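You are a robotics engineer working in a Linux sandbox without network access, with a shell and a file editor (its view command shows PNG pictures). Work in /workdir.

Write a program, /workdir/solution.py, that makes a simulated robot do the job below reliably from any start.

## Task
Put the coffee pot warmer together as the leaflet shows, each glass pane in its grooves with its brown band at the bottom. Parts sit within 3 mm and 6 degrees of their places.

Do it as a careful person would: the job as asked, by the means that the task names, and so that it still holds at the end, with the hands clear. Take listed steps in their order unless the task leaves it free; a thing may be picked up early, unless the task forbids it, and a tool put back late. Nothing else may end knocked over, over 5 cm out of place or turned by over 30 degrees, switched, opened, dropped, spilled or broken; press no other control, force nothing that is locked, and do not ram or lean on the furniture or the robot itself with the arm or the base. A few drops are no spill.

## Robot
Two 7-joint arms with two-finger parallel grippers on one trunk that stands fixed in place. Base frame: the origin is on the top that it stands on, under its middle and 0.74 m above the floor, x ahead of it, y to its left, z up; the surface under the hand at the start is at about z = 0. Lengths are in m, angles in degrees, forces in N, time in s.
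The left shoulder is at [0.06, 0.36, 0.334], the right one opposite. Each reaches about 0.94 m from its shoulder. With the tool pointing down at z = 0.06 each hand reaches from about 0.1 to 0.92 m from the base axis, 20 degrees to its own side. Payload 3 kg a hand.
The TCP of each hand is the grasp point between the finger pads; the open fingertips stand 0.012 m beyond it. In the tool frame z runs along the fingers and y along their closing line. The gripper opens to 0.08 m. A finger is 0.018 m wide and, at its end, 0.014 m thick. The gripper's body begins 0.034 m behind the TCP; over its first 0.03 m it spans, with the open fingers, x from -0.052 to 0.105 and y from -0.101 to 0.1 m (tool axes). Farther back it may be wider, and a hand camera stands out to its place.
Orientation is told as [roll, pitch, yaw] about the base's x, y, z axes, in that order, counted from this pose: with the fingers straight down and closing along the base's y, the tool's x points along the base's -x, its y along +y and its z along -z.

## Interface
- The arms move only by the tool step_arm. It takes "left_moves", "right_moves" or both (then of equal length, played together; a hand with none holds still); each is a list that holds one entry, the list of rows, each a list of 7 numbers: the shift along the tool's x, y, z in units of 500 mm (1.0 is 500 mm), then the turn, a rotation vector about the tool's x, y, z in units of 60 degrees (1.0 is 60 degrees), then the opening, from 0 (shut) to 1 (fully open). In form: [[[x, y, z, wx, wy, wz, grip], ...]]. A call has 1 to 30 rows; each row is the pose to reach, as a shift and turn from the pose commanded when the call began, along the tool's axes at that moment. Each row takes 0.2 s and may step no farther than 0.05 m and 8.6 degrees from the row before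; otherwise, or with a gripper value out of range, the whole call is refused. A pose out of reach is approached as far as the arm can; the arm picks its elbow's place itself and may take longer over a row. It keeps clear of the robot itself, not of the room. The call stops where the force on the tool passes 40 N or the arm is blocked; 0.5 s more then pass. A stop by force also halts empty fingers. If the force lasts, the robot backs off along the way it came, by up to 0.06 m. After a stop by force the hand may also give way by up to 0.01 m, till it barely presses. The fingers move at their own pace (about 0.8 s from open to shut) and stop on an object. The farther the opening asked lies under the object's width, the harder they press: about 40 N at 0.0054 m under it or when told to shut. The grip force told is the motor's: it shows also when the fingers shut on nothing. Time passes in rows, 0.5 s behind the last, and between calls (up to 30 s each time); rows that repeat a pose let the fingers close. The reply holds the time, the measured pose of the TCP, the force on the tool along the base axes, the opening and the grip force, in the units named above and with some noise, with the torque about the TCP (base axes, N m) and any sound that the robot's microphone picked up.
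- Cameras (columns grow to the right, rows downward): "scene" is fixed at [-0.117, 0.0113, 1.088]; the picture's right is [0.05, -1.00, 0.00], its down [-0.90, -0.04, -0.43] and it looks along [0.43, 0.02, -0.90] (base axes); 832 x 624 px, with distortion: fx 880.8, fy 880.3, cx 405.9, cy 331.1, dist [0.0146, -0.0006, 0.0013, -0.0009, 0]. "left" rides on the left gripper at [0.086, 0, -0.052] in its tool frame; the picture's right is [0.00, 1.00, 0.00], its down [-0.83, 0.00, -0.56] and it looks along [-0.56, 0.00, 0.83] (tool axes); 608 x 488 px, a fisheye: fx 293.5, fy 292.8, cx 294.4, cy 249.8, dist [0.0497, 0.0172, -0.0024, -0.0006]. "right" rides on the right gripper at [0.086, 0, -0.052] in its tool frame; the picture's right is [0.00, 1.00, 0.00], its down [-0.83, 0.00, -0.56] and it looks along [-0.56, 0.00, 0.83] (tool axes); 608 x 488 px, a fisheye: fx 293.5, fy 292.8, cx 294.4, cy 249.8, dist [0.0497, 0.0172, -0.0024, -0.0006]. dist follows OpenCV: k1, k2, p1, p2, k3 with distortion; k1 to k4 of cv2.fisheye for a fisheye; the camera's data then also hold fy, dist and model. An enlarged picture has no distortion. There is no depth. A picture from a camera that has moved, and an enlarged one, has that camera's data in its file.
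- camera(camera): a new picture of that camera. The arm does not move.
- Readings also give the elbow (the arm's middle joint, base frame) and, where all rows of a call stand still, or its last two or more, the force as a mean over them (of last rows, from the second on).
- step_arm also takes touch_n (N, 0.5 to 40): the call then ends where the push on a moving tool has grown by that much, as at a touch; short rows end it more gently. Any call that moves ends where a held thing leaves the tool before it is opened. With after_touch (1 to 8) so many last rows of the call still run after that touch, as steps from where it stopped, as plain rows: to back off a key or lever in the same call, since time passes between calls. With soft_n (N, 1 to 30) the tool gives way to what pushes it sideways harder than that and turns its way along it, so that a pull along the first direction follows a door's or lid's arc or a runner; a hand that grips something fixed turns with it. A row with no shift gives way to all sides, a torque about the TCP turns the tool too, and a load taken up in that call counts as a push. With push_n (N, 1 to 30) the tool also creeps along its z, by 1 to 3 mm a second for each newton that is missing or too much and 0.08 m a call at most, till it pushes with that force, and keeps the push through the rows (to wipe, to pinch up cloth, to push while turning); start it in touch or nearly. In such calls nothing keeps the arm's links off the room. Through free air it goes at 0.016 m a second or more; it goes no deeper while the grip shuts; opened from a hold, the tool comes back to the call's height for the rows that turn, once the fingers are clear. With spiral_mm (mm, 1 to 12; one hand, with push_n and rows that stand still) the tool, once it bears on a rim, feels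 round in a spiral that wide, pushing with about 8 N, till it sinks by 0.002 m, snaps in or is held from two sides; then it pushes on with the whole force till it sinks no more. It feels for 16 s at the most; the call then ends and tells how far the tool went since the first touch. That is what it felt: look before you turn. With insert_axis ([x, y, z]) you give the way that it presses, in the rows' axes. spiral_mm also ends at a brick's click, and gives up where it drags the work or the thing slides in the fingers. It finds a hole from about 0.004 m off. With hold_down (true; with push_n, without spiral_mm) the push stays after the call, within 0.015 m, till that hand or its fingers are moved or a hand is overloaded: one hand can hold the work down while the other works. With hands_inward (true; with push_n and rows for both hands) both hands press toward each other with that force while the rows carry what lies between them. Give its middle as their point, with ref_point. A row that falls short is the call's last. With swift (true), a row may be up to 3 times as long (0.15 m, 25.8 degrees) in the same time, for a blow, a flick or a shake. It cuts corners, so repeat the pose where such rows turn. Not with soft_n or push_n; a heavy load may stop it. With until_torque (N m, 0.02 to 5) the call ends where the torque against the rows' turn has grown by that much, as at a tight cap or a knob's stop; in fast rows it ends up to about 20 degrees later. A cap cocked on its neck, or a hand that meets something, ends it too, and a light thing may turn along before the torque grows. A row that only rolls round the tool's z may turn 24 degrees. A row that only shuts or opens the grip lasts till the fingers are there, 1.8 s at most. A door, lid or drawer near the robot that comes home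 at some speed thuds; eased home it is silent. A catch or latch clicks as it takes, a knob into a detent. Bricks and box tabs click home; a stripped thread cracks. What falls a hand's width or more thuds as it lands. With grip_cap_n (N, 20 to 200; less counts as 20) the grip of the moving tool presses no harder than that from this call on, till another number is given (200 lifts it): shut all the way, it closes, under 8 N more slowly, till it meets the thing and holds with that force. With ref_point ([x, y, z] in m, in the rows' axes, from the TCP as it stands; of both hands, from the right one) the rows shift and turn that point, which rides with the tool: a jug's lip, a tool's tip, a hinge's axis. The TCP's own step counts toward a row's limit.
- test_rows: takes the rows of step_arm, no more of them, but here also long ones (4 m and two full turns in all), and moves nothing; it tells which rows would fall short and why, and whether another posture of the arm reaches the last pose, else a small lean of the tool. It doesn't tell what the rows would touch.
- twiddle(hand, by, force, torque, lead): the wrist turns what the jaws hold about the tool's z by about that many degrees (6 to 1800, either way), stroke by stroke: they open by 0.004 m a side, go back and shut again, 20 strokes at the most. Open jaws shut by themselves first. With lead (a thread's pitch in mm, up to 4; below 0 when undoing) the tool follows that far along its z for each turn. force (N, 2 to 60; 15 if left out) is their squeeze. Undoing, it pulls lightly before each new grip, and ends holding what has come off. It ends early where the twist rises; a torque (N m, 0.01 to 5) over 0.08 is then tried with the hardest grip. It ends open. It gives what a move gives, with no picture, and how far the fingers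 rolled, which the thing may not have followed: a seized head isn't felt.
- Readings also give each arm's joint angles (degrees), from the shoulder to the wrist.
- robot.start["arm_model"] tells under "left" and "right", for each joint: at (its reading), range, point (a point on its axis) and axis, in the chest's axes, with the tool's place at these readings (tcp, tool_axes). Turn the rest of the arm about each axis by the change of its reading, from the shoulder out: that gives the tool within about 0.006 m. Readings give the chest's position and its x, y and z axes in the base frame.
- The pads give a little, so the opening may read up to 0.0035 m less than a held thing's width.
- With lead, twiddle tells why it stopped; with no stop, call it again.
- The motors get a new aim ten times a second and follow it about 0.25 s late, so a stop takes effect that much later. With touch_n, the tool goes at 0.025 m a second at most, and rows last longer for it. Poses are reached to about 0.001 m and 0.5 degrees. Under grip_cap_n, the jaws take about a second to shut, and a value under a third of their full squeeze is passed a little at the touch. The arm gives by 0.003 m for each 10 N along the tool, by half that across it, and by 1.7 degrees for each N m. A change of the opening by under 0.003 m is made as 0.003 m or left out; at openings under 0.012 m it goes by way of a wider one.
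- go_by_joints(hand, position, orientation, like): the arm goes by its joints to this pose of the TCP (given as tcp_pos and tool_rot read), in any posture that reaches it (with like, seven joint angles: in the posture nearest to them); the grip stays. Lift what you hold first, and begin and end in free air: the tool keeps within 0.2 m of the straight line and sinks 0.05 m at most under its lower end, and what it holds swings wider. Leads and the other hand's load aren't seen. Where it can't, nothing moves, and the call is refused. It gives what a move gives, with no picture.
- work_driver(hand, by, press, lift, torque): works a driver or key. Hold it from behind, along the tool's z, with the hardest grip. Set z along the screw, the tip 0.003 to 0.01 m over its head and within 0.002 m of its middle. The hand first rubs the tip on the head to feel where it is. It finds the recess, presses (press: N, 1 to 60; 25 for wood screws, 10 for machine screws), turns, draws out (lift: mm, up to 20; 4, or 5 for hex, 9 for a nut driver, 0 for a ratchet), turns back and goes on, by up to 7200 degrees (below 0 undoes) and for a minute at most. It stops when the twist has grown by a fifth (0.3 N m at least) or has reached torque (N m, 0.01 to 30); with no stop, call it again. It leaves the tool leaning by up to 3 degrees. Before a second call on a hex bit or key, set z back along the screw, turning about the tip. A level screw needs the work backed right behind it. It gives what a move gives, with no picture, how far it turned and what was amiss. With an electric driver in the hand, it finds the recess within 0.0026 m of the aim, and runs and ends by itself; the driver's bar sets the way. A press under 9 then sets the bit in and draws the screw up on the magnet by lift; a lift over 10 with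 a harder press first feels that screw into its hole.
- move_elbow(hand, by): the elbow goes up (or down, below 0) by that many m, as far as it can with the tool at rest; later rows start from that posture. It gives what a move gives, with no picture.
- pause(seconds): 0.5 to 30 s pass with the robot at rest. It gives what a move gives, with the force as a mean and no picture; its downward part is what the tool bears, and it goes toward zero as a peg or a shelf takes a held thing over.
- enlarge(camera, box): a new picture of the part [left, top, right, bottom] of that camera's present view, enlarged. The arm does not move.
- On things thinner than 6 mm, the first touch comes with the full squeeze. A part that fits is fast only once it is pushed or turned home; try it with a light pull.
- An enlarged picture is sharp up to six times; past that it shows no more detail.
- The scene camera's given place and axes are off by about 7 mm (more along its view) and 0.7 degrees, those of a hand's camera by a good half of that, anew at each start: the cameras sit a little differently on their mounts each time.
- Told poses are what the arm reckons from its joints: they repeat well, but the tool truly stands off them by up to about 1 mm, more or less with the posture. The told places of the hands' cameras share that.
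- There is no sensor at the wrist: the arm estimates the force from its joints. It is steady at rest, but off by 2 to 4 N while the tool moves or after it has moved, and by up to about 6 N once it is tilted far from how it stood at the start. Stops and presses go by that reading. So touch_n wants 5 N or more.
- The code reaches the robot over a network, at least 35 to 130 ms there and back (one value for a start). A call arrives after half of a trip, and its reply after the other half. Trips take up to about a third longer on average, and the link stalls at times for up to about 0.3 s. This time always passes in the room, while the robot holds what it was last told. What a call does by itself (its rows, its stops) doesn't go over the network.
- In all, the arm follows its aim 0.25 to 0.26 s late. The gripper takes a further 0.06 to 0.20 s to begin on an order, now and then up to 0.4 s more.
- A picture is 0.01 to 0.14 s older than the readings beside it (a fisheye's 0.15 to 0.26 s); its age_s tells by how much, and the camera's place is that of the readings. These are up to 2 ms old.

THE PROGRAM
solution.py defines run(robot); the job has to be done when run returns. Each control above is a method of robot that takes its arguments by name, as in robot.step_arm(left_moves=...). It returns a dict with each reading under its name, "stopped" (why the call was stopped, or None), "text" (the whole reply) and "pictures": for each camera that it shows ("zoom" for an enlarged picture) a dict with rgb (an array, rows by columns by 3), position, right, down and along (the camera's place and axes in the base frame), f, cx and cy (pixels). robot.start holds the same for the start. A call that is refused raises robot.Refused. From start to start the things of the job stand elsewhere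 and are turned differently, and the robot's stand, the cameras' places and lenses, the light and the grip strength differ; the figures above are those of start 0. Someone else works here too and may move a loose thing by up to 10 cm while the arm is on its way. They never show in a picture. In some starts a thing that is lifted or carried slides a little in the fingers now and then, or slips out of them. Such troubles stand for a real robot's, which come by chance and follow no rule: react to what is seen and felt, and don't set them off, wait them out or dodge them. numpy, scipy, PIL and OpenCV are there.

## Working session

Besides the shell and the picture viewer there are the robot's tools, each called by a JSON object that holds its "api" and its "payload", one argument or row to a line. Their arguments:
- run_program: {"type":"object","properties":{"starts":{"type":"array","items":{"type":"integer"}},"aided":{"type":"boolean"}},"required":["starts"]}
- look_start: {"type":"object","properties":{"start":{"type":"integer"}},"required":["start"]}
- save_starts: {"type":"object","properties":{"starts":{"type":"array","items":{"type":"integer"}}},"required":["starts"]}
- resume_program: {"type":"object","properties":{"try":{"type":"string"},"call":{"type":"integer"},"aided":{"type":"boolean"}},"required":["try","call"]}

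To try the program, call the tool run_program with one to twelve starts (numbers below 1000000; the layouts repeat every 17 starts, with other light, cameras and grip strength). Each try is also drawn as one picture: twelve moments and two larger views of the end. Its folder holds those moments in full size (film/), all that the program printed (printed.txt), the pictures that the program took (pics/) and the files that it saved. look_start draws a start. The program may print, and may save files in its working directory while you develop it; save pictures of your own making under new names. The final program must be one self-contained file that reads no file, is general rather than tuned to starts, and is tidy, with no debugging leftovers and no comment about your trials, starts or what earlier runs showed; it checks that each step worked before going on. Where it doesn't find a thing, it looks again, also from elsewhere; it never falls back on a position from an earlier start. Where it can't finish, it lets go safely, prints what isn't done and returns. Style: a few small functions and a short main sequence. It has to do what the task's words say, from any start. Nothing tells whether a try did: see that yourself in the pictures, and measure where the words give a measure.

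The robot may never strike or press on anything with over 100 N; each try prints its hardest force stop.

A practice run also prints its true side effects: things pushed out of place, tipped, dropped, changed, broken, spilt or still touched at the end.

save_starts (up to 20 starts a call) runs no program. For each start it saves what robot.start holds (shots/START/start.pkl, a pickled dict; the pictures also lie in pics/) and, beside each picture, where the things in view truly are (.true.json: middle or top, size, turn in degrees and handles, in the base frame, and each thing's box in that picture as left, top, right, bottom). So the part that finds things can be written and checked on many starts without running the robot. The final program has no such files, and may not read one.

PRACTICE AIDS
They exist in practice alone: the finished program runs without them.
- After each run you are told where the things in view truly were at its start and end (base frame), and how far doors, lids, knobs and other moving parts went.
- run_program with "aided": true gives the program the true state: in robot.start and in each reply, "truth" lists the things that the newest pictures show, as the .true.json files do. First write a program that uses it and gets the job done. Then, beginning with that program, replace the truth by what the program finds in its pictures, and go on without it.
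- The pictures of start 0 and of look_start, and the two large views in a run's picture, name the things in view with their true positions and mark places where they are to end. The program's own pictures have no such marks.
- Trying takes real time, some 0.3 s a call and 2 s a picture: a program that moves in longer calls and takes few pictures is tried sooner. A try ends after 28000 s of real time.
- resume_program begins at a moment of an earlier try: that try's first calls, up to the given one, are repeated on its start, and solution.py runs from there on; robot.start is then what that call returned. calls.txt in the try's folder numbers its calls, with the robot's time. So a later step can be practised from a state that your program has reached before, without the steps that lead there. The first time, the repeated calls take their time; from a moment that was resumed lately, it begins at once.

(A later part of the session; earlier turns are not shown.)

```bash
cd /workdir; cat src/2_vision.py src/3_arm.py
```

```text
# ------------------------------------------------------------------ vision

DIRECTIONS = 12
COLOURS = {
    'any': lambda warm, green, light: light > -9,
    'brown': lambda warm, green, light: (warm > .3) & (warm < 1.1) & (light < .1),
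    'beech': lambda warm, green, light: (warm > .5) & (warm < 1.15) & (light > -.3),
    'brass': lambda warm, green, light: (warm > .7) | (warm > .1) & (light > .45),
    'orange': lambda warm, green, light: (warm > .7) & (green < -.25),
    'green': lambda warm, green, light: (green > .05) & (warm + green > .2),
    'white': lambda warm, green, light: (warm > .1) & (warm < .6) & (light > -.1),
}


def camera_pose(picture):
    turn = Rotation.from_matrix(np.c_[picture['right'], picture['down'], picture['along']])
    return pose(*np.array(picture['position']) * 1000, *turn.as_rotvec(degrees=True))


class View:
    """A pinhole picture from a hand camera, with maps of its edges and colours."""

    def __init__(self, picture, arm):
        self.told = camera_pose(picture)
        self.f, self.centre = picture['f'], np.array([picture['cx'], picture['cy']])
        self.arm, self.hand = arm, Thing('hand', boxes=hand_boxes(arm.width)[:6], at=arm.tool)
        self.rgb = cv2.GaussianBlur(picture['rgb'].astype(np.float32), (0, 0), .9)
        self.image = self.rgb * 100 / np.clip(np.median(self.rgb), 50, 130)
        self.size = np.array(self.rgb.shape[1::-1])
        self.gaps, self.masks = self.edge_maps(), {}

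    @property
    def camera(self):
        return self.told @ self.arm.mount

    def edge_maps(self):
        """For each direction, the distance of every pixel from an edge that runs that way."""
        dx, dy = (cv2.Sobel(self.image, cv2.CV_32F, *order) for order in ((1, 0), (0, 1)))
        edges = cv2.Canny(dx.astype(np.int16), dy.astype(np.int16), 12, 24, L2gradient=True) > 0
        way = np.arctan2(2 * (dx * dy).sum(2), (dx * dx - dy * dy).sum(2)) + np.pi
        along = [np.cos(way - 2 * np.pi * k / DIRECTIONS) > .8 for k in range(DIRECTIONS)]
        gaps = [cv2.distanceTransform(np.uint8(~(edges & a)), cv2.DIST_L2, 3) for a in along]
        return np.minimum(gaps, 250).astype(np.uint8)

    def project(self, points):
        """The pixels of the points, and the mm that a pixel spans at each."""
        p = placed(inv(self.camera), points)
        scale = np.maximum(p[..., 2], 1) / self.f
        return p[..., :2] / scale[..., None] + self.centre, scale

    def pixel(self, uv):
        """Array indices of the pixels, and which of them lie in the picture."""
        index = np.clip(uv + .5, 3, self.size - 4).astype(int)
        return (index[..., 1], index[..., 0]), (abs(index - uv) < 1).all(-1)

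    def sees(self, points, things, skin=.2):
        seen = self.pixel(self.project(points)[0])[1]
        for thing in [self.hand, *things]:
            seen[seen] = ~thing.hides(points[seen], self.camera[:3, 3], skin)
        return seen

    def colour_vote(self, points, colour):
        """1 where the colour (judged against the table's) is at a point, -1 where not, 0 outside the picture."""
        if colour not in self.masks:
            r, g, b = np.log((self.rgb + 4) / self.arm.table_colour).transpose(2, 0, 1)
            self.masks[colour] = cv2.dilate(np.uint8(COLOURS[colour](r - b, g - r, (r + g + b) / 3)), np.ones((5, 5)))
        index, inside = self.pixel(self.project(points)[0])
        return inside * np.where(self.masks[colour][index], 1, -1)

    def edge_hits(self, edges, poses, slack):
        """For each pose, how many edge samples meet a picture edge and how many are in the picture."""
        uv, scale = self.project(placed(poses, edges[:, :3]))
        step = self.project(placed(poses, edges[:, :3] + edges[:, 3:]))[0] - uv
        way = np.rint(np.arctan2(step[..., 1], step[..., 0]) * DIRECTIONS / np.pi).astype(int) % DIRECTIONS
        index, inside = self.pixel(uv)
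        hits = np.clip(1 - (self.gaps[(way, *index)] / (slack / scale + 1)) ** 2, 0, 1)
        return np.array([(hits * inside).sum(-1), inside.sum(-1)])

    def steps_at(self, points):
        """From 0 to 1: how strong an edge runs across the picture at each point."""
        slope = (cv2.Sobel(self.image, cv2.CV_32F, 0, 1, scale=.25) ** 2).sum(2)
        steps = cv2.blur(maximum_filter1d(slope / (slope + 100), 5, axis=0), (3, 3))
        return steps[self.pixel(self.project(points)[0])[0]]

    def edge_points(self, edges, at, slack):
        """The picture's edge next to each sample: its pixel, its normal, a weight and the slack in pixels."""
        uv, scale = self.project(placed(at, edges[:, :3]))
        along = self.project(placed(at, edges[:, :3] + edges[:, 3:]))[0] - uv
        along /= norm(along, axis=1, keepdims=True) + 1e-9
        normal, spread = along[:, ::-1] * (1, -1), np.clip(slack / scale, 1, 10)[:, None]
        reach = int(2.5 * spread.max()) + 3
        steps = np.arange(-reach, reach + 1)
        across = uv[:, None] + steps[:, None] * normal[:, None]
        profile = np.mean([cv2.remap(self.image, np.float32(across + k * along[:, None]), None, cv2.INTER_CUBIC)
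                           for k in (-2, 0, 2)], 0)
        slope = norm(profile[:, 2:] - profile[:, :-2], axis=2)
        before, here, after = slope[:, :-2], slope[:, 1:-1], slope[:, 2:]
        peak = (here >= after) & (here > before)
        offset = steps[2:-2] + peak * (after - before) / np.maximum(4 * here - 2 * after - 2 * before, 1e-6)
        weight = peak * here ** 2 / (here ** 2 + 64) * np.exp(-.5 * (offset / spread) ** 2)
        best = np.arange(len(uv)), weight.argmax(1)
        return uv + offset[best][:, None] * normal, normal, weight[best], spread[:, 0]


def visible_edges(thing, view, others):
    return thing.edges[view.sees(thing.points(), [thing, *others])]


def rank(poses, edges, views, slack, samples):
    """The poses, sorted by the share of the edges that the pictures bear out."""
    edges, scores = edges[np.linspace(0, len(edges) - 1, samples).astype(int)], []
    for part in np.array_split(poses, len(poses) // 4000 + 1):
        hits, count = sum(view.edge_hits(edges, part, slack) for view in views)
        scores.append(hits / (count + .3 * samples))
    return poses[np.argsort(-np.concatenate(scores), kind='stable')]


def fit(thing, view, others, play):
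    """Fits the thing's pose to the picture, each freedom within about its play.

    Gives the pose and its support: the share of the thing's visible edges that were found.
    """
    x = np.zeros(6)
    for slack in (1, .7, .5, .35, .25, .15, .15):
        trials = thing.at @ pose(*(x + np.eye(7, 6, -1) * .01).T)
        edges = visible_edges(thing.put(trials[0]), view, others)
        if len(edges) < 12:
            return thing.at, 0
        found, normal, weight, spread = view.edge_points(edges, trials[0], slack)
        miss = ((found - view.project(placed(trials, edges[:, :3]))[0]) * normal).sum(-1) * weight ** .5 / spread
        slopes = np.r_[(miss[0] - miss[1:]).T / .01, np.eye(6) / play]
        x += np.linalg.lstsq(slopes, np.r_[miss[0], -x / play], rcond=None)[0]
    return thing.at @ pose(*x), weight.sum() / (len(weight) + 10)


def settle(thing, view, others, reach, play):
    """The best pose within reach (in each freedom) of the thing's, and its support."""
    edges, at, reach = visible_edges(thing, view, others), thing.at, np.array(reach, float)
    while len(edges) and reach[:3].max() > 1:
        shifts = grid(*[np.linspace(-r, r, 7 if r else 1) for r in reach])
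        shifts = shifts[np.argsort(norm(shifts, axis=1))]
        at = rank(at @ pose(*shifts.T), edges, [view], reach[:3].max() / 3, 150)[0]
        reach /= 2
    return fit(thing.put(at), view, others, play)


def find_in_fingers(part, view):
    """The pose of a held part, which may have slid down or tilted between the pads, and its support."""
    across, tool = replace(part, edges=[part.edges[abs(part.edges[:, 4]) > .5]]), view.hand.at
    shift, drop, tilt = grid(np.arange(-5, 5.1, .5), np.arange(-4, 22, .5), np.arange(-8, 9)).T
    poses = raised(tool @ pose(shift, ry=tilt) @ inv(tool) @ part.at, -drop)
    score = view.steps_at(placed(poses, visible_edges(across, view, [])[:, :3])).sum(1)
    score -= .4 * abs(shift) + .7 * abs(drop) ** .5 + 1.5 * abs(tilt) ** .5
    at, _ = fit(across.put(poses[score.argmax()]), view, [], (1, .3, 1, .01, .01, .01))
    return fit(part.put(at), view, [], (.01, 1, .01, .3, .01, .01 if part.tubes else .3))


def colour_share(thing, views, others):
    """The share of the thing's spots that show its colour."""
    spots = placed(thing.at, thing.spots)
    votes = np.array([view.colour_vote(spots, thing.colour) * view.sees(spots, others, -3) for view in views])
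    return min((votes > 0).any(0).sum() / max(votes.any(0).sum(), len(spots) * .5), 1)


def guesses(thing, views, others, area):
    """Poses in the area (rows of x and y) where the thing's colour and outline show, best first."""
    anchors = np.c_[area, np.full(len(area), placed(thing.at, thing.spots)[0, 2])]
    likely = np.zeros(len(anchors), bool)
    for view in views:
        match = view.colour_vote(anchors, thing.colour) > 0
        likely[match] |= view.sees(anchors[match], others, -3)
    rest = pose(*-placed(thing.at, thing.spots)[0, :2]) @ thing.at
    yaws = [0] if thing.tubes else np.arange(0, 360, 4)
    poses = (pose(*anchors[likely, :2].T)[:, None] @ pose(rz=yaws) @ rest).reshape(-1, 4, 4)
    for spot, sign in [*product(thing.spots[1:4], [1]), *product(thing.beyond, [-1])]:
        points = placed(poses, np.array([spot]))[:, 0]
        poses = poses[sign * sum(view.colour_vote(points, thing.colour) for view in views) >= 0]
    points = thing.points()
    hidden = [thing.hides(points, thing.at[:3, 3] + eye) for eye in grid((-200, 200), (-200, 200), (500,))]
    outline = thing.edges[np.sum(hidden, 0) < 2]
    poses = rank(poses, outline, views, 4, 20)[:8000]
    poses = poses[clearance(placed(poses, thing.spots), others) > 3]
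    return rank(poses, outline, views, 3, 100)


def search(thing, views, others, area):
    """Looks for the thing all over the area; gives the best pose and its support."""
    poses, best = guesses(thing, views, others, area), (thing.at, 0)
    turn = 0 if thing.tubes else 3
    for _ in range(8):
        if not len(poses):
            break
        guess = thing.put(poses[0])
        shown = np.array([len(visible_edges(guess, view, others)) for view in views]) ** 2 + 1e-6
        fits = [settle(guess, view, others, (5, 5, 0, 0, 0, turn), (3, 3, .3, .1, .1, turn + .01)) for view in views]
        support = np.array([found[1] for found in fits])
        at = fits[np.argmax(support * shown)][0]
        share = colour_share(thing.put(at), views, others)
        best = max(best, (at, np.average(support, weights=shown) * share), key=lambda found: found[1])
        poses = poses[norm(poses[:, :2, 3] - poses[0, :2, 3], axis=1) > 8]
    return best


def mount_error(views, poses):
    """The change of the camera's mount that makes all views show the base at one place, and that place."""
    corners = grid((-70, 70), (-50, 50), (0, 84))
    cameras = np.array([view.camera for view in views])

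    def misfit(x):
        seen = placed(cameras @ pose(*x[:6]) @ inv(cameras) @ poses, corners)
        return np.r_[(seen - placed(pose(x[6], x[7], rz=x[8]), corners)).ravel(), x[:6] * (.05, .05, .05, .5, .5, .5)]

    x = least_squares(misfit, np.r_[np.zeros(6), twist(poses[0])[[0, 1, 5]]], loss='soft_l1', f_scale=.3).x
    return pose(*x[:6]), pose(x[6], x[7], rz=x[8])


# ------------------------------------------------------------------ one arm

DOWN = pose(ry=180)
HEADROOM = 126
JITTER = np.repeat((.2, .1), 3)


def subdivide(waypoints, step, turn=8):
    poses = []
    for a, b in zip(waypoints, waypoints[1:]):
        change = twist(inv(a) @ b)
        n = int(max(norm(change[:3]) / step, norm(change[3:]) / turn)) + 1
        poses.extend(a @ pose(*np.outer(change, np.arange(1, n + 1) / n)))
    return np.array(poses)


class Arm:
    """An arm with its gripper and camera. `aim` is the commanded pose of the tool, `tool` the measured one."""

    def __init__(self, robot, side):
        self.robot, self.side, self.sign = robot, side, 1 if side == 'left' else -1
        self.model = {key: np.array(value) for key, value in robot.start['arm_model'][side].items()}
        self.chest = np.array(robot.start['chest position'])
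        self.shoulder = (self.model['point'][0] + self.chest)[:2] * 1000
        self.read(robot.start)
        self.aim, self.opening = self.tool, 80
        self.lens = robot.start['pictures'][side]
        self.eye = inv(self.tool) @ camera_pose(self.lens)
        self.mount, self.table_colour = pose(), None

    def read(self, reply):
        self.tool = pose(*np.array(reply[f'{self.side}_tcp_pos']) * 1000)
        turn = Rotation.from_euler('xyz', reply[f'{self.side}_tool_rot'], degrees=True)
        self.tool[:3, :3] = turn.as_matrix() @ DOWN[:3, :3]
        self.width = reply[f'{self.side}_gripper_width'] * 1000
        self.joints = np.array(reply[f'{self.side}_joint angles'])
        return reply

    def forward(self, joints):
        """The tool poses for rows of joint angles, and each joint's point and axis."""
        T, points, axes = pose(np.zeros(len(joints))), [], []
        for angle, point, axis in zip((joints - self.model['at']).T, self.model['point'], self.model['axis']):
            point = (point + self.chest) * 1000
            points.append(placed(T, point[None])[:, 0])
            axes.append(T[:, :3, :3] @ axis)
            T = T @ pose(*point, *np.outer(axis, angle)) @ pose(*-point)
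        tool = pose(*(self.model['tcp'] + self.chest) * 1000)
        tool[:3, :3] = self.model['tool_axes'].T
        return T @ tool, np.stack(points, 1), np.stack(axes, 1)

    def inverse(self, poses):
        """Joint angles with the elbow on top, and how far they stay from the joints' ends."""
        poses = poses.reshape(-1, 4, 4)
        joints, free = np.tile([0., 10, 0, 125, 0, 60, 0], (len(poses), 1)), [0, 1, 3, 4, 5, 6]
        out = poses[:, :2, 3] - self.shoulder
        joints[:, 0] = np.degrees(np.arctan2(out[:, 1], out[:, 0])) * self.model['axis'][0, 2]
        for _ in range(20):
            T, points, axes = self.forward(joints)
            miss = np.c_[(poses - T)[:, :3, 3], 5 * twist(poses @ inv(T))[:, 3:]]
            slopes = np.dstack([np.radians(np.cross(axes, T[:, None, :3, 3] - points)), 5 * axes])[:, free]
            change = np.linalg.solve(slopes @ slopes.swapaxes(1, 2) + .03 * np.eye(6), slopes @ miss[..., None])
            joints[:, free] += np.clip(change[..., 0], -30, 30)
        joints[:, 6] = (joints[:, 6] + 225) % 360 - 225
        low, high = self.model['range'].T
        margin = np.minimum(np.minimum(joints - low, high - joints).min(1), joints[:, 3] - 38)
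        return joints, np.where(norm(miss, axis=1) < 1, margin, -90)

    def rows(self, poses):
        steps, last = twist(inv(self.aim) @ poses), np.zeros(3)
        for turn in steps[:, 3:]:
            turn[:] = last = min(turn, turn * (1 - 360 / (norm(turn) + 1e-9)), key=lambda w: norm(w - last))
        rows = np.c_[steps[:, :3] / 500, steps[:, 3:] / 60, np.full(len(steps), self.opening / 80)]
        return {f'{self.side}_moves': [rows.tolist()]}

    def move(self, *waypoints, step=40, **limits):
        """Goes along straight lines; False if the tool was stopped or fell short."""
        poses = subdivide([self.aim, *waypoints], step)
        for part in np.array_split(poses, len(poses) // 30 + 1):
            stopped = self.read(self.robot.step_arm(**self.rows(part), **limits))['stopped']
            way = subdivide([self.aim, *part], .2, .2) if stopped else part[-1:]
            misses = norm(twist(inv(way) @ self.tool), axis=1)
            self.aim = way[misses.argmin()] if misses.min() < 5 else self.tool
            if stopped or misses.min() >= 5:
                return False
        return True

    def reaches(self, waypoints):
        try:
            return 'fall short' not in self.robot.test_rows(**self.rows(np.array(waypoints)))['text']
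        except self.robot.Refused:
            return False

    def crowding(self, poses):
        """From 0 to 1: how near the wrist is to the other arm's shoulder."""
        wrist = poses[:, :2, 3] - 180 * poses[:, :2, 2]
        return np.clip((300 - norm(wrist - self.shoulder * (1, -1), axis=1)) / 100, 0, 1)

    def drawn_in(self, T):
        """The pose moved high up and to a radius at which the arm can swing round freely."""
        out = T[:2, 3] - self.shoulder
        return pose(*out * (np.clip(norm(out), 330, 430) / norm(out) - 1), max(300 - T[2, 3], 0)) @ T

    def swing(self, goal):
        """Goes high above the table by the joints, ending with the elbow on top."""
        via = goal
        if norm((goal - self.aim)[:3, 3]) > 30:
            self.move(raised(self.aim, max(200 - self.aim[2, 3], 0)), self.drawn_in(self.aim))
            via = self.drawn_in(goal)
        turn = Rotation.from_matrix((via @ DOWN)[:3, :3]).as_euler('xyz', degrees=True)
        try:
            self.read(self.robot.go_by_joints(hand=self.side, position=(via[:3, 3] / 1000).tolist(),
                                              orientation=turn.tolist(), like=self.inverse(via)[0][0].tolist()))
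        except self.robot.Refused:
            return False
        self.aim = via if norm(twist(inv(via) @ self.tool)) < 5 else self.tool
        return self.aim is goal or self.aim is via and self.move(goal)

    def park(self):
        spot = pose(-40, 735 * self.sign, 340, rz=105 * self.sign) @ DOWN
        if norm(twist(inv(spot) @ self.tool)) > 5 and not self.swing(spot):
            self.move(*self.route(self.aim, spot, np.zeros((1, 3)), []), spot)

    def route(self, start, goal, points, things):
        """Waypoints from above the start to above the goal, round the shoulder and with the points
        (tool frame) over the things."""
        share, ends = np.linspace(0, 1, 41)[:, None], np.array([start, goal])
        out, joints = ends[:, :2, 3] - self.shoulder, self.inverse(ends)[0]
        polar = np.c_[np.arctan2(out[:, 1], out[:, 0]), norm(out, axis=1), ends[:, 2, 3]]
        bearing, radius, height = (polar[0] + share * (polar[1] - polar[0])).T
        radius += (420 - radius) * np.sin(np.pi * share[:, 0]) * min(np.ptp(bearing) ** 2, 1)
        way = self.forward(joints[0] + share * (joints[1] - joints[0]))[0]
        way[:, :3, 3] = np.c_[self.shoulder + radius[:, None] * np.c_[np.cos(bearing), np.sin(bearing)], height]
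        way[[0, -1]] = ends
        swept = placed(way, points)
        needed = maximum_filter1d(np.max([0 * height, *[thing.lift_over(swept, 10) for thing in things]], 0), 9)
        wanted = np.maximum(HEADROOM * (1 - self.crowding(way)), 30) - swept[..., 2].min(1)
        return raised(way, np.maximum(needed, wanted))[::4]

    def grip(self, opening):
        """Moves the fingers and waits till they stand still."""
        self.opening = opening
        for _ in range(4):
            before = self.width
            self.read(self.robot.step_arm(**self.rows(np.array([self.aim] * 2))))
            if abs(self.width - before) < .5:
                break

    def raise_elbow(self):
        if abs(self.joints[2]) > 20:
            with suppress(self.robot.Refused):
                self.read(self.robot.move_elbow(hand=self.side, by=.2))

    def look(self, points):
        """A sharp picture that frames the points, as far as the lens takes them in."""
        self.read(self.robot.pause(seconds=.5))
        drift = twist(inv(self.aim) @ self.tool)
        self.aim = self.aim @ pose(*drift - np.clip(drift / 2, -JITTER, JITTER))
        p = placed(inv(self.tool @ self.eye @ self.mount), points)
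        across = norm(p[:, :2], axis=1, keepdims=True) + 1e-9
        angle = np.minimum(np.arctan2(across, p[:, 2:]), 1)
        uv = p[:, :2] / across * angle * (1 + self.lens['dist'][0] * angle ** 2) * self.lens['f']
        uv = np.clip(uv, -195, 195) + (self.lens['cx'], self.lens['cy'])
        middle, half = (uv.min(0) + uv.max(0)) / 2, np.maximum(np.ptp(uv, axis=0) / 2 + 12, 70)
        middle = np.clip(middle, half, self.lens['rgb'].shape[1::-1] - half)
        frame = [*map(int, middle - half), *map(int, middle + half)]
        view = View(self.robot.enlarge(camera=self.side, box=frame)['pictures']['zoom'], self)
        if self.table_colour is None:
            self.table_colour = np.median(view.rgb.reshape(-1, 3), 0) + 4
        return view
```

```bash
cd /workdir; cat src/4_plan.py
```

```text
# ------------------------------------------------------------------ choosing a grasp

LEANS = (0, 12, -12, 24, 35, 45, 55, -24, -35)
KEEP_OUT = make_robot(16)


@dataclass(eq=False)
class Step:
    """A step of the leaflet: where the part goes on the base and how it may be held."""
    part: str
    goal: np.ndarray
    depth: float      # from where the part begins to enter down to its seat
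    width: float      # of the part between the fingers
    opening: float
    holds: list       # x and y of the fingers on the part, and the height of their tips
    guide: str = 'base'
    drop: float = 0   # it is let go this far above its seat
    leans: tuple = LEANS
    skews: tuple = (0,)   # by which the closing fingers may turn the part


def holds_along(reach, tips):
    return [(x * reach, 0, tip) for tip in tips for x in sorted(np.linspace(-1, 1, 11), key=abs)]


PANE = dict(depth=70, width=4, opening=17, holds=[(x, 0, tip) for tip in (51, 56) for x in (0, 12, -12, 25, -25)])
BAR = dict(width=5, opening=28, guide='frame', skews=(0, 13, -13, 25, -25, 40, -40))
STEPS = [
    Step('cup', pose(z=10.4), 3.6, 46, 59, [(0, 0, 2.2), (0, 0, 5.3)], leans=LEANS[:5]),
    Step('tealight', pose(z=14.4), 8, 38, 51, [(0, 0, 2.2), (0, 0, 8.5)], 'cup', drop=1, leans=LEANS[:5]),
    Step('chimney', pose(z=14), 14.5, 52.8, 66, [(0, 0, 28)], 'cup', leans=LEANS[:5]),
    Step('long pane 1', pose(0, 45, 14), **PANE),
    Step('long pane 2', pose(0, -45, 14), **PANE),
    Step('short pane 1', pose(65, 0, 14, rz=90), **PANE),
    Step('short pane 2', pose(-65, 0, 14, rz=90), **PANE),
    Step('frame', pose(z=84), 9.2, 19, 32, [(x, 45.5, 2.5) for x in (0, 20, -20)], leans=LEANS[:5]),
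    Step('long bar', pose(z=90), 10, holds=holds_along(62, (3, 9)), **BAR),
    Step('short bar', pose(z=90, rz=90), 18, holds=holds_along(42, (3, 9)), **BAR)]


@dataclass(eq=False)
class Plan:
    """The tool takes the part at part.at @ spin @ grasp and sets it down at goal @ grasp."""
    cost: float
    arm: Arm
    spin: np.ndarray
    grasp: np.ndarray
    goal: np.ndarray


def hand_points(opening):
    """Points on the hand's surface, in the tool frame."""
    points = []
    for low, high in hand_boxes(opening):
        spacing = 6 if high[2] > -20 else 12 if high[2] > -100 else 23
        p = grid(*[np.linspace(a, b, int((b - a) / spacing) + 2) for a, b in zip(low, high)])
        points.append(p[((p == low) | (p == high)).any(1)])
    return np.vstack(points)


def grasps(step, flips):
    """Tool poses in the part's frame, how the closing fingers turn the part, and a cost for each."""
    hold, flip, lean, skew = grid(np.arange(len(step.holds)), flips, step.leans, step.skews).T
    holds = np.array(step.holds)[hold]
    (x, y, tip), sin, cos = holds.T, np.sin(np.radians(lean)), np.cos(np.radians(lean))
    tools = pose(x, y, tip + 12 * cos + 9 * abs(sin), rz=flip) @ pose(3 * sin, ry=lean) @ DOWN
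    costs = norm((holds - holds[0]) / (12, 12, 5), axis=1) + abs(lean) / 5 + abs(skew) / 4
    return tools, pose(x, y, rz=skew) @ pose(-x, -y), costs


def strain(arms, tools, points, things):
    """For each arm and tool pose, a cost for nearness to things and to the joints' ends; inf if it won't do."""
    poses = tools.reshape(-1, 4, 4)
    margins = np.array([arm.inverse(np.r_[poses, raised(poses, 115)])[1].reshape(2, -1).min(0) for arm in arms])
    crowding = np.array([arm.crowding(poses) for arm in arms])
    costs = np.where(margins > 3, 25 / np.clip(margins, 1, 30) + 4 * crowding, np.inf)
    usable = np.isfinite(costs).any(0)
    hand = placed(poses[usable], points)
    intruding = sum((thing.distance(hand) < 4).sum(-1) for thing in KEEP_OUT)
    costs[:, usable] += np.where(intruding < 60, 4 * intruding ** .5, np.inf)
    for weight, least, group in ((15, 4, points[:, 2] < -30), (5, 1.2, points[:, 2] >= -30)):
        room = np.minimum(clearance(hand[:, group], things), 15) * (hand[:, group, 2].min(1) > least)
        costs[:, usable] += np.where(room > least, weight / (room + .1), np.inf)
    return costs.reshape(len(arms), *tools.shape[:-2])


def plans(arms, step, part, goal, things):
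    """Yields the ways to take the part among the things and to set it at the goal, best first."""
    spins = pose(rz=np.arange(0, 360, 15 if part.tubes else 180))
    all_grasps = grasps(step, (0,) if part.tubes else (0, 180))
    order, points, found = np.argsort(all_grasps[2], kind='stable'), hand_points(step.opening), []
    for batch in np.array_split(order, len(order) * len(spins) // 200 + 1):
        tools, skews, costs = (values[batch] for values in all_grasps)
        turns = spins @ skews[:, None]
        jammed = (skews[:, None, 0, 1] != 0) & (clearance(placed(part.at @ turns, part.edges[:, :3]), things) < 2)
        taking = np.where(jammed, np.inf, strain(arms, part.at @ turns @ tools[:, None], points, things))
        if np.isfinite(taking).any():
            setting = strain(arms, raised(goal, step.drop) @ spins @ tools[:, None], points, things)
            total = costs[:, None] + taking + setting.min(2, keepdims=True)
            found += [Plan(total[a, g, s], arms[a], turns[g, s], tools[g], goal @ spins[setting[a, g].argmin()])
                      for a, g, s in np.argwhere(np.isfinite(total))]
        found.sort(key=lambda plan: plan.cost)
        while found and found[0].cost < costs[-1] + 6:
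            yield found.pop(0)
    yield from found


def least_cost(options):
    return min([plan.cost for plan in islice(options, 1)], default=np.inf)
```

```bash
cd /workdir; cat src/5_job.py
```

```text
# ------------------------------------------------------------------ the job

TABLE = grid(np.arange(-20, 620, 3.), np.arange(-620, 570, 3.))
STATIONS = [(310, 390), (310, 130), (310, -130), (310, -390)]
SPARE_STATIONS = [(240, 0), (400, -230), (400, 230), (340, -500), (340, 480)]
FOUND = .42
ATTEMPTS = 4
NUDGES = [(0, 0), (0, 0), (0, 0), (.4, .4), (-.4, -.4), (.4, -.4), (-.4, .4), (0, .8), (0, -.8), (.8, 0), (-.8, 0)]


def level(at, z):
    """The pose stood upright at that height."""
    return pose(*at[:2, 3], z, rz=np.degrees(np.arctan2(at[1, 0], at[0, 0])))


class Bench:
    """What is known about the things on the table, and the looks that keep it fresh."""

    def __init__(self, robot):
        self.arms = [Arm(robot, side) for side in ('left', 'right')]
        self.fixtures, self.shapes = make_robot(), make_things()
        self.things, self.fitted, self.calibrated = {}, {}, False

    def obstacles(self, *skipped):
        return [thing for thing in self.things.values() if thing not in skipped]

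    def others(self, *skipped):
        return self.fixtures + self.obstacles(*skipped)

    def use(self, arm):
        for other in self.arms:
            if other is not arm:
                other.park()

    def overlook(self, x, y):
        arm = self.arms[0 if y > 200 else 1]
        self.use(arm)
        arm.opening = 80
        arm.move(raised(arm.aim, max(200 - arm.aim[2, 3], 0)))
        arm.swing(pose(x + 44, y, 350, ry=34) @ DOWN)
        return arm.look(grid((x - 270, x + 270), (y - 270, y + 270), (0,)))

    def survey(self):
        """Finds all that is not yet fitted, looking from further places while something is missing."""
        views = [self.overlook(*spot) for spot in STATIONS]
        self.things = {name: thing for name, thing in self.things.items() if name == 'pane stand'}
        if self.fitted:
            self.find_again(views)
        for spot in [*SPARE_STATIONS, None]:
            for name in self.shapes:
                if name not in self.things and (name == 'base' or 'base' in self.things):
                    self.find(name, views)
            missing = [name for name in self.shapes if name not in self.things]
            if not missing or spot is None:
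                return missing
            views.append(self.overlook(*spot))

    def find(self, name, views):
        thing, area = self.shapes[name], TABLE
        if name == 'leaflet':
            area = area[(area[:, 0] > 380) & (abs(area[:, 1]) < 400)]
        others = [other for other in self.others() if 'pane' not in name or other.name != 'pane stand']
        at, support = search(thing.put(pose(z=6 * ('pane' in name))), views, others, area)
        if support < FOUND:
            return
        stand = self.things.get('bar stand')
        if 'bar' in name and stand and clearance(placed(at, thing.spots), [stand]) < 7:
            at, _ = search(thing.put(pose(z=7)), views, self.others(stand), area[norm(area - at[:2, 3], axis=1) < 40])
        self.relocate(thing, at)
        panes = [thing for name, thing in self.things.items() if 'pane' in name]
        if len(panes) == 4 and 'pane stand' not in self.things:
            self.things['pane stand'] = make_pane_stand(panes)
        if not self.calibrated:
            self.calibrated = all([self.calibrate(arm, thing) for arm in self.arms[::-1]])

    def find_again(self, views, *held):
        """Looks for the base, with all that is on it, round its last place."""
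        base, last = self.shapes['base'], self.shapes['base'].at
        parts = [self.shapes[name].put(at) for name, at in self.fitted.items() if not self.shapes[name].tubes]
        edges = [np.c_[part.points(), part.edges[:, 3:] @ part.at[:3, :3].T] for part in parts]
        boxes = [np.sort(placed(part.at, corners), 0) for part in parts for corners in part.boxes]
        whole = Thing('base', [base.edges, *edges], [*base.boxes, *boxes])
        others = [*held, *[thing for thing in self.others(base) if thing.name not in self.fitted]]
        at, support = search(whole, views, others, TABLE[norm(TABLE - last[:2, 3], axis=1) < 125])
        if support < FOUND:
            raise Trouble('the base is not found again')
        self.relocate(base, at @ pose(rz=180 * (at[:3, 0] @ last[:3, 0] < 0)))

    def relocate(self, thing, at):
        """Notes the thing's new pose; the base and what is fitted on it move as one."""
        thing.at, self.things[thing.name] = at, thing
        if thing.name in self.fitted or thing.name == 'base':
            base = at @ inv(self.fitted.get(thing.name, pose()))
            for name, on_base in [('base', pose()), *self.fitted.items()]:
                self.things[name] = self.shapes[name]
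                self.things[name].at = base @ on_base

    def calibrate(self, arm, base):
        """Finds how the camera sits on the hand by looking at the base with the wrist turned."""
        self.use(arm)
        out, views = base.at[:2, 3] - arm.shoulder, []
        over = arm.shoulder + out * max(1, 380 / norm(out))
        for turn in (-60, 20, 90, 160):
            if arm.swing(pose(*over, 240, rz=np.degrees(np.arctan2(out[1], out[0])) - arm.sign * turn) @ DOWN):
                views.append(arm.look(base.points()))
        for reach in ((15, 15, 12, 0, 0, 2), (3, 3, 3, 0, 0, 0)):
            fits = [(view, *settle(base, view, [], reach, (3, 3, 5, .5, .5, 2))) for view in views]
            fits = [(view, at) for view, at, support in fits if support > FOUND]
            if len(fits) < 2:
                raise Trouble('the base was not seen well enough to set up the cameras')
            error, base.at = mount_error(*zip(*fits))
            arm.mount = arm.mount @ error
        return True

    def track(self, thing, view, *held):
        """Refines the pose of a thing that stands where it was last seen; False if it does not."""
        others, turn = [*self.others(thing), *held], 0 if thing.tubes else 3
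        at, support = settle(thing, view, others, (6, 6, 0, 0, 0, turn), (3, 3, .7, .1, .1, turn + .01))
        if support > FOUND:
            self.relocate(thing, at)
        return support > FOUND


class Job:
    """The moves of the assembly. Between `take` and `release` one arm holds `part` at `held` in its tool frame."""

    def __init__(self, robot):
        self.bench = Bench(robot)
        self.arm = self.step = self.part = self.held = self.origin = None

    def goal(self, step):
        bench = self.bench
        if step.guide == 'base':
            return bench.things['base'].at @ step.goal
        nominal = next(other.goal for other in STEPS if other.part == step.guide)
        return bench.things[step.guide].at @ inv(nominal) @ step.goal

    def scene_at(self, step):
        """The things as they will stand when the step is due."""
        earlier = {other.part: other.goal for other in STEPS[:STEPS.index(step)]}
        return [thing.put(self.bench.things['base'].at @ earlier[thing.name]) if thing.name in earlier else thing
                for thing in self.bench.obstacles() if thing.name != step.part]

    def direct_plans(self, step, part):
        return plans(self.bench.arms, step, part, self.bench.things['base'].at @ step.goal, self.scene_at(step))

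    def choose(self, step, part, options):
        """The first plan that the arm can follow to its end, and the way to the part."""
        bench, hand = self.bench, hand_points(step.opening)
        for plan in islice(options, 30):
            arm, start, end = plan.arm, part.at @ plan.spin @ plan.grasp, plan.goal @ plan.grasp
            load = np.r_[hand, placed(inv(plan.grasp), part.edges[:, :3])]
            bench.use(arm)
            way = arm.route(arm.aim, start, hand, bench.obstacles())
            if arm.reaches([*way, start, *arm.route(start, end, load, bench.obstacles(part)), end]):
                return plan, way
        return None, None

    def take(self, step, part, options):
        """Picks the part up by one of the plans and gives that plan; None if none will do."""
        plan, way = self.choose(step, part, options)
        if plan is None:
            return None
        arm, grasp = plan.arm, plan.spin @ plan.grasp
        arm.opening = step.opening
        if not arm.move(*way):
            raise Trouble(f'the hand did not get above the {part.name}')
        for height in (part.edges[:, 2].max() + 22 - grasp[2, 3], 0):
            if not self.bench.track(part, arm.look(part.points())):
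                raise Trouble(f'the {part.name} is no longer where it was')
            if not arm.move(raised(part.at @ grasp, height), touch_n=12):
                raise Trouble(f'the hand was stopped on its way down to the {part.name}')
        arm.grip(0)
        if not max(step.width - 4.5, .8) < arm.width < step.width + 2:
            arm.grip(step.opening)
            raise Trouble(f'the fingers did not close on the {part.name}')
        self.arm, self.step, self.part = arm, step, self.bench.things.pop(part.name)
        self.held, self.origin = inv(plan.grasp), part.at @ plan.spin
        self.bring(raised(arm.aim, 16), step=8)
        return plan

    def bring(self, *waypoints, **limits):
        """Moves the held part; False if it was stopped."""
        arrived = self.arm.move(*waypoints, **limits)
        if self.arm.width < self.step.width * .4:
            self.part = None
            raise Trouble(f'the {self.step.part} slipped out of the fingers')
        return arrived

    def carry(self, goal):
        arm = self.arm
        load = np.r_[hand_points(arm.width), placed(self.held, self.part.edges[:, :3])]
        if not self.bring(*arm.route(arm.aim, goal @ inv(self.held), load, self.bench.obstacles())):
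            raise Trouble(f'the hand was stopped while it carried the {self.part.name}')

    def look_past_load(self, points):
        return self.arm.look(np.r_[points, self.load().points(), self.load().points() - (0, 0, 15)])

    def see_hold(self, view):
        """How the part sits in the fingers."""
        at, support = find_in_fingers(self.part.put(self.arm.tool @ self.held), view)
        if support < FOUND - .1:
            raise Trouble(f'the {self.part.name} is not seen in the fingers')
        return inv(self.arm.tool) @ at

    def load(self):
        return self.part.put(self.arm.tool @ self.held)

    def mate(self):
        return self.bench.things['frame' if self.step.guide == 'frame' else 'base']

    def present(self, spin):
        """Holds the part high over its place, a pane beside the base where its foot shows, and measures both."""
        offset = self.step.goal[:3, 3] * (1, 1, 0)
        beside = inv(self.step.goal) @ pose(*offset * 26 / max(norm(offset), 1)) @ self.step.goal
        for _ in range(3):
            self.carry(self.goal(self.step) @ beside @ spin)
            view = self.look_past_load(self.mate().points())
            self.held = self.see_hold(view)
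            if self.bench.track(self.mate(), view, self.load()):
                return
            self.bring(raised(self.arm.aim, 110))
            view = self.look_past_load(self.mate().at[:3, 3] + grid((-200, 200), (-200, 200), (0,)))
            self.bench.find_again([view], self.load())
        raise Trouble('the base is no longer where it was')

    def insert(self, spin):
        """Lowers the held part onto its seat, feeling at the entry whether it goes in."""
        arm, step = self.arm, self.step
        tool = lambda height: raised(self.goal(step), height) @ spin @ inv(self.held)
        for nudge in NUDGES:
            self.present(spin)
            self.bring(tool(arm.aim[2, 3] - tool(0)[2, 3]))
            self.bring(tool(step.depth + 5), touch_n=12)
            view = self.look_past_load(self.mate().points())
            slid = (self.see_hold(view) - self.held)[2, 3] > 1.2
            if slid or not self.bench.track(self.mate(), view, self.load()):
                continue
            aside = pose(*nudge)
            self.bring(aside @ tool(step.depth + 1.5), step=2)
            self.bring(aside @ tool(step.depth - 2.5), step=1.5)
            entered = arm.tool[2, 3] - arm.aim[2, 3] < 1.2
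            if entered and self.bring(aside @ tool(min(step.depth - 2.5, step.drop + 3)), touch_n=12, step=4):
                self.bring(aside @ tool(step.drop or -1), step=1.5)
                if arm.tool[2, 3] - tool(step.drop)[2, 3] < 2.2:
                    return
            self.bring(aside @ tool(step.depth + 5), step=8)
        raise Trouble(f'the {step.part} does not go into its place')

    def release(self):
        arm, self.part = self.arm, None
        arm.grip(self.step.opening)
        arm.move(raised(arm.aim, 20), step=10)
        arm.move(raised(arm.aim, 30))
        arm.raise_elbow()

    def fit_part(self, step):
        bench = self.bench
        part = bench.things[step.part]
        plan = self.take(step, part, self.direct_plans(step, part))
        if plan is None and self.set_aside(step):
            plan = self.take(step, part, self.direct_plans(step, part))
        if plan is None:
            raise Trouble(f'the {part.name} cannot be reached')
        self.insert(inv(bench.things['base'].at @ step.goal) @ plan.goal)
        self.release()
        goal = self.goal(step)
        view = self.arm.look(part.put(goal).points())
        at, support = fit(part.put(goal), view, bench.others(), (1, 1, .5, .3, .3, .01 if part.tubes else 1))
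        if support < FOUND or norm(at[:3, 3] - goal[:3, 3]) > 2.5:
            raise Trouble(f'the {part.name} is not seen in its place')
        bench.fitted[part.name] = level(inv(bench.things['base'].at) @ at, step.goal[2, 3])
        bench.relocate(bench.things['base'], bench.things['base'].at)

    def free_spots(self, part):
        """Poses on the table with room round them, the roomiest first."""
        base = self.bench.things['base'].at[:3, 3]
        spots = grid(np.arange(150, 480, 15), np.arange(-450, 460, 15), (10,))
        room = clearance(spots[:, None], self.bench.others(part))
        spots = spots[np.argsort(norm(spots - base, axis=1) / 8 - np.minimum(room, 120))]
        for _ in range(10):
            for yaw in (0,) if part.tubes else (0, 90, 45, -45):
                at = pose(*spots[0, :2], rz=yaw)
                if clearance(part.put(at).points(), self.bench.others(part)) > 30:
                    yield at
            spots = spots[norm(spots - spots[0], axis=1) > 60]

    def set_down(self, spot):
        """Stands the held part on the spot and lets go."""
        part = self.part
        self.carry(spot)
        with suppress(Trouble):
            self.held = self.see_hold(self.look_past_load(spot[None, :3, 3]))
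        if self.bring(raised(spot, 5) @ inv(self.held), touch_n=12):
            self.bring(raised(spot, -.5) @ inv(self.held), step=1.5)
        self.release()
        self.bench.relocate(part, spot)

    def set_aside(self, step):
        """Moves a part from where it cannot be taken to its place to a spot from where it can."""
        bench = self.bench
        part, loose = bench.things[step.part], replace(step, leans=LEANS)
        if not any(plans(bench.arms, loose, part, raised(part.at, 100), bench.obstacles(part))):
            return False
        for spot in self.free_spots(part):
            if least_cost(self.direct_plans(step, part.put(spot))) < 16:
                plan = self.take(step, part, plans(bench.arms, loose, part, spot, bench.obstacles(part)))
                if plan:
                    self.set_down(plan.goal)
                    if not bench.track(part, self.arm.look(part.points())):
                        raise Trouble(f'the {part.name} is not seen where it was set down')
                    return True
        return False

    def let_go(self):
        """Sets a held part down where it came from, or else on whatever is under it."""
        with suppress(Trouble):
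            if self.part:
                self.set_down(self.origin)
        if self.part:
            self.arm.move(raised(self.arm.aim, 12 - self.arm.aim[2, 3]), touch_n=10)
            self.release()

    def assemble(self):
        bench = self.bench
        missing = bench.survey()
        todo = [step for step in STEPS if step.part not in bench.fitted]
        if 'base' in missing or todo[0].part in missing:
            raise Trouble(f'not found: {", ".join(missing)}')
        awkward = [step for step in todo if step.part not in missing and 'pane' not in step.part
                   and least_cost(self.direct_plans(step, bench.things[step.part])) > 22]
        for step in todo:
            awkward = [later for later in awkward if later.part not in bench.fitted and not self.set_aside(later)]
            if step.part in missing:
                raise Trouble(f'not found: {step.part}')
            self.fit_part(step)


def run(robot):
    job = Job(robot)
    for arm in job.bench.arms:
        arm.move(raised(arm.aim, 370 - arm.aim[2, 3]))
    for _ in range(ATTEMPTS):
        try:
            job.assemble()
            break
        except (Trouble, robot.Refused) as trouble:
            print(trouble)
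            job.let_go()
    job.bench.use(None)
    left = [step.part for step in STEPS if step.part not in job.bench.fitted]
    print(f'Not done: {", ".join(left)}' if left else 'The warmer is put together.')
```

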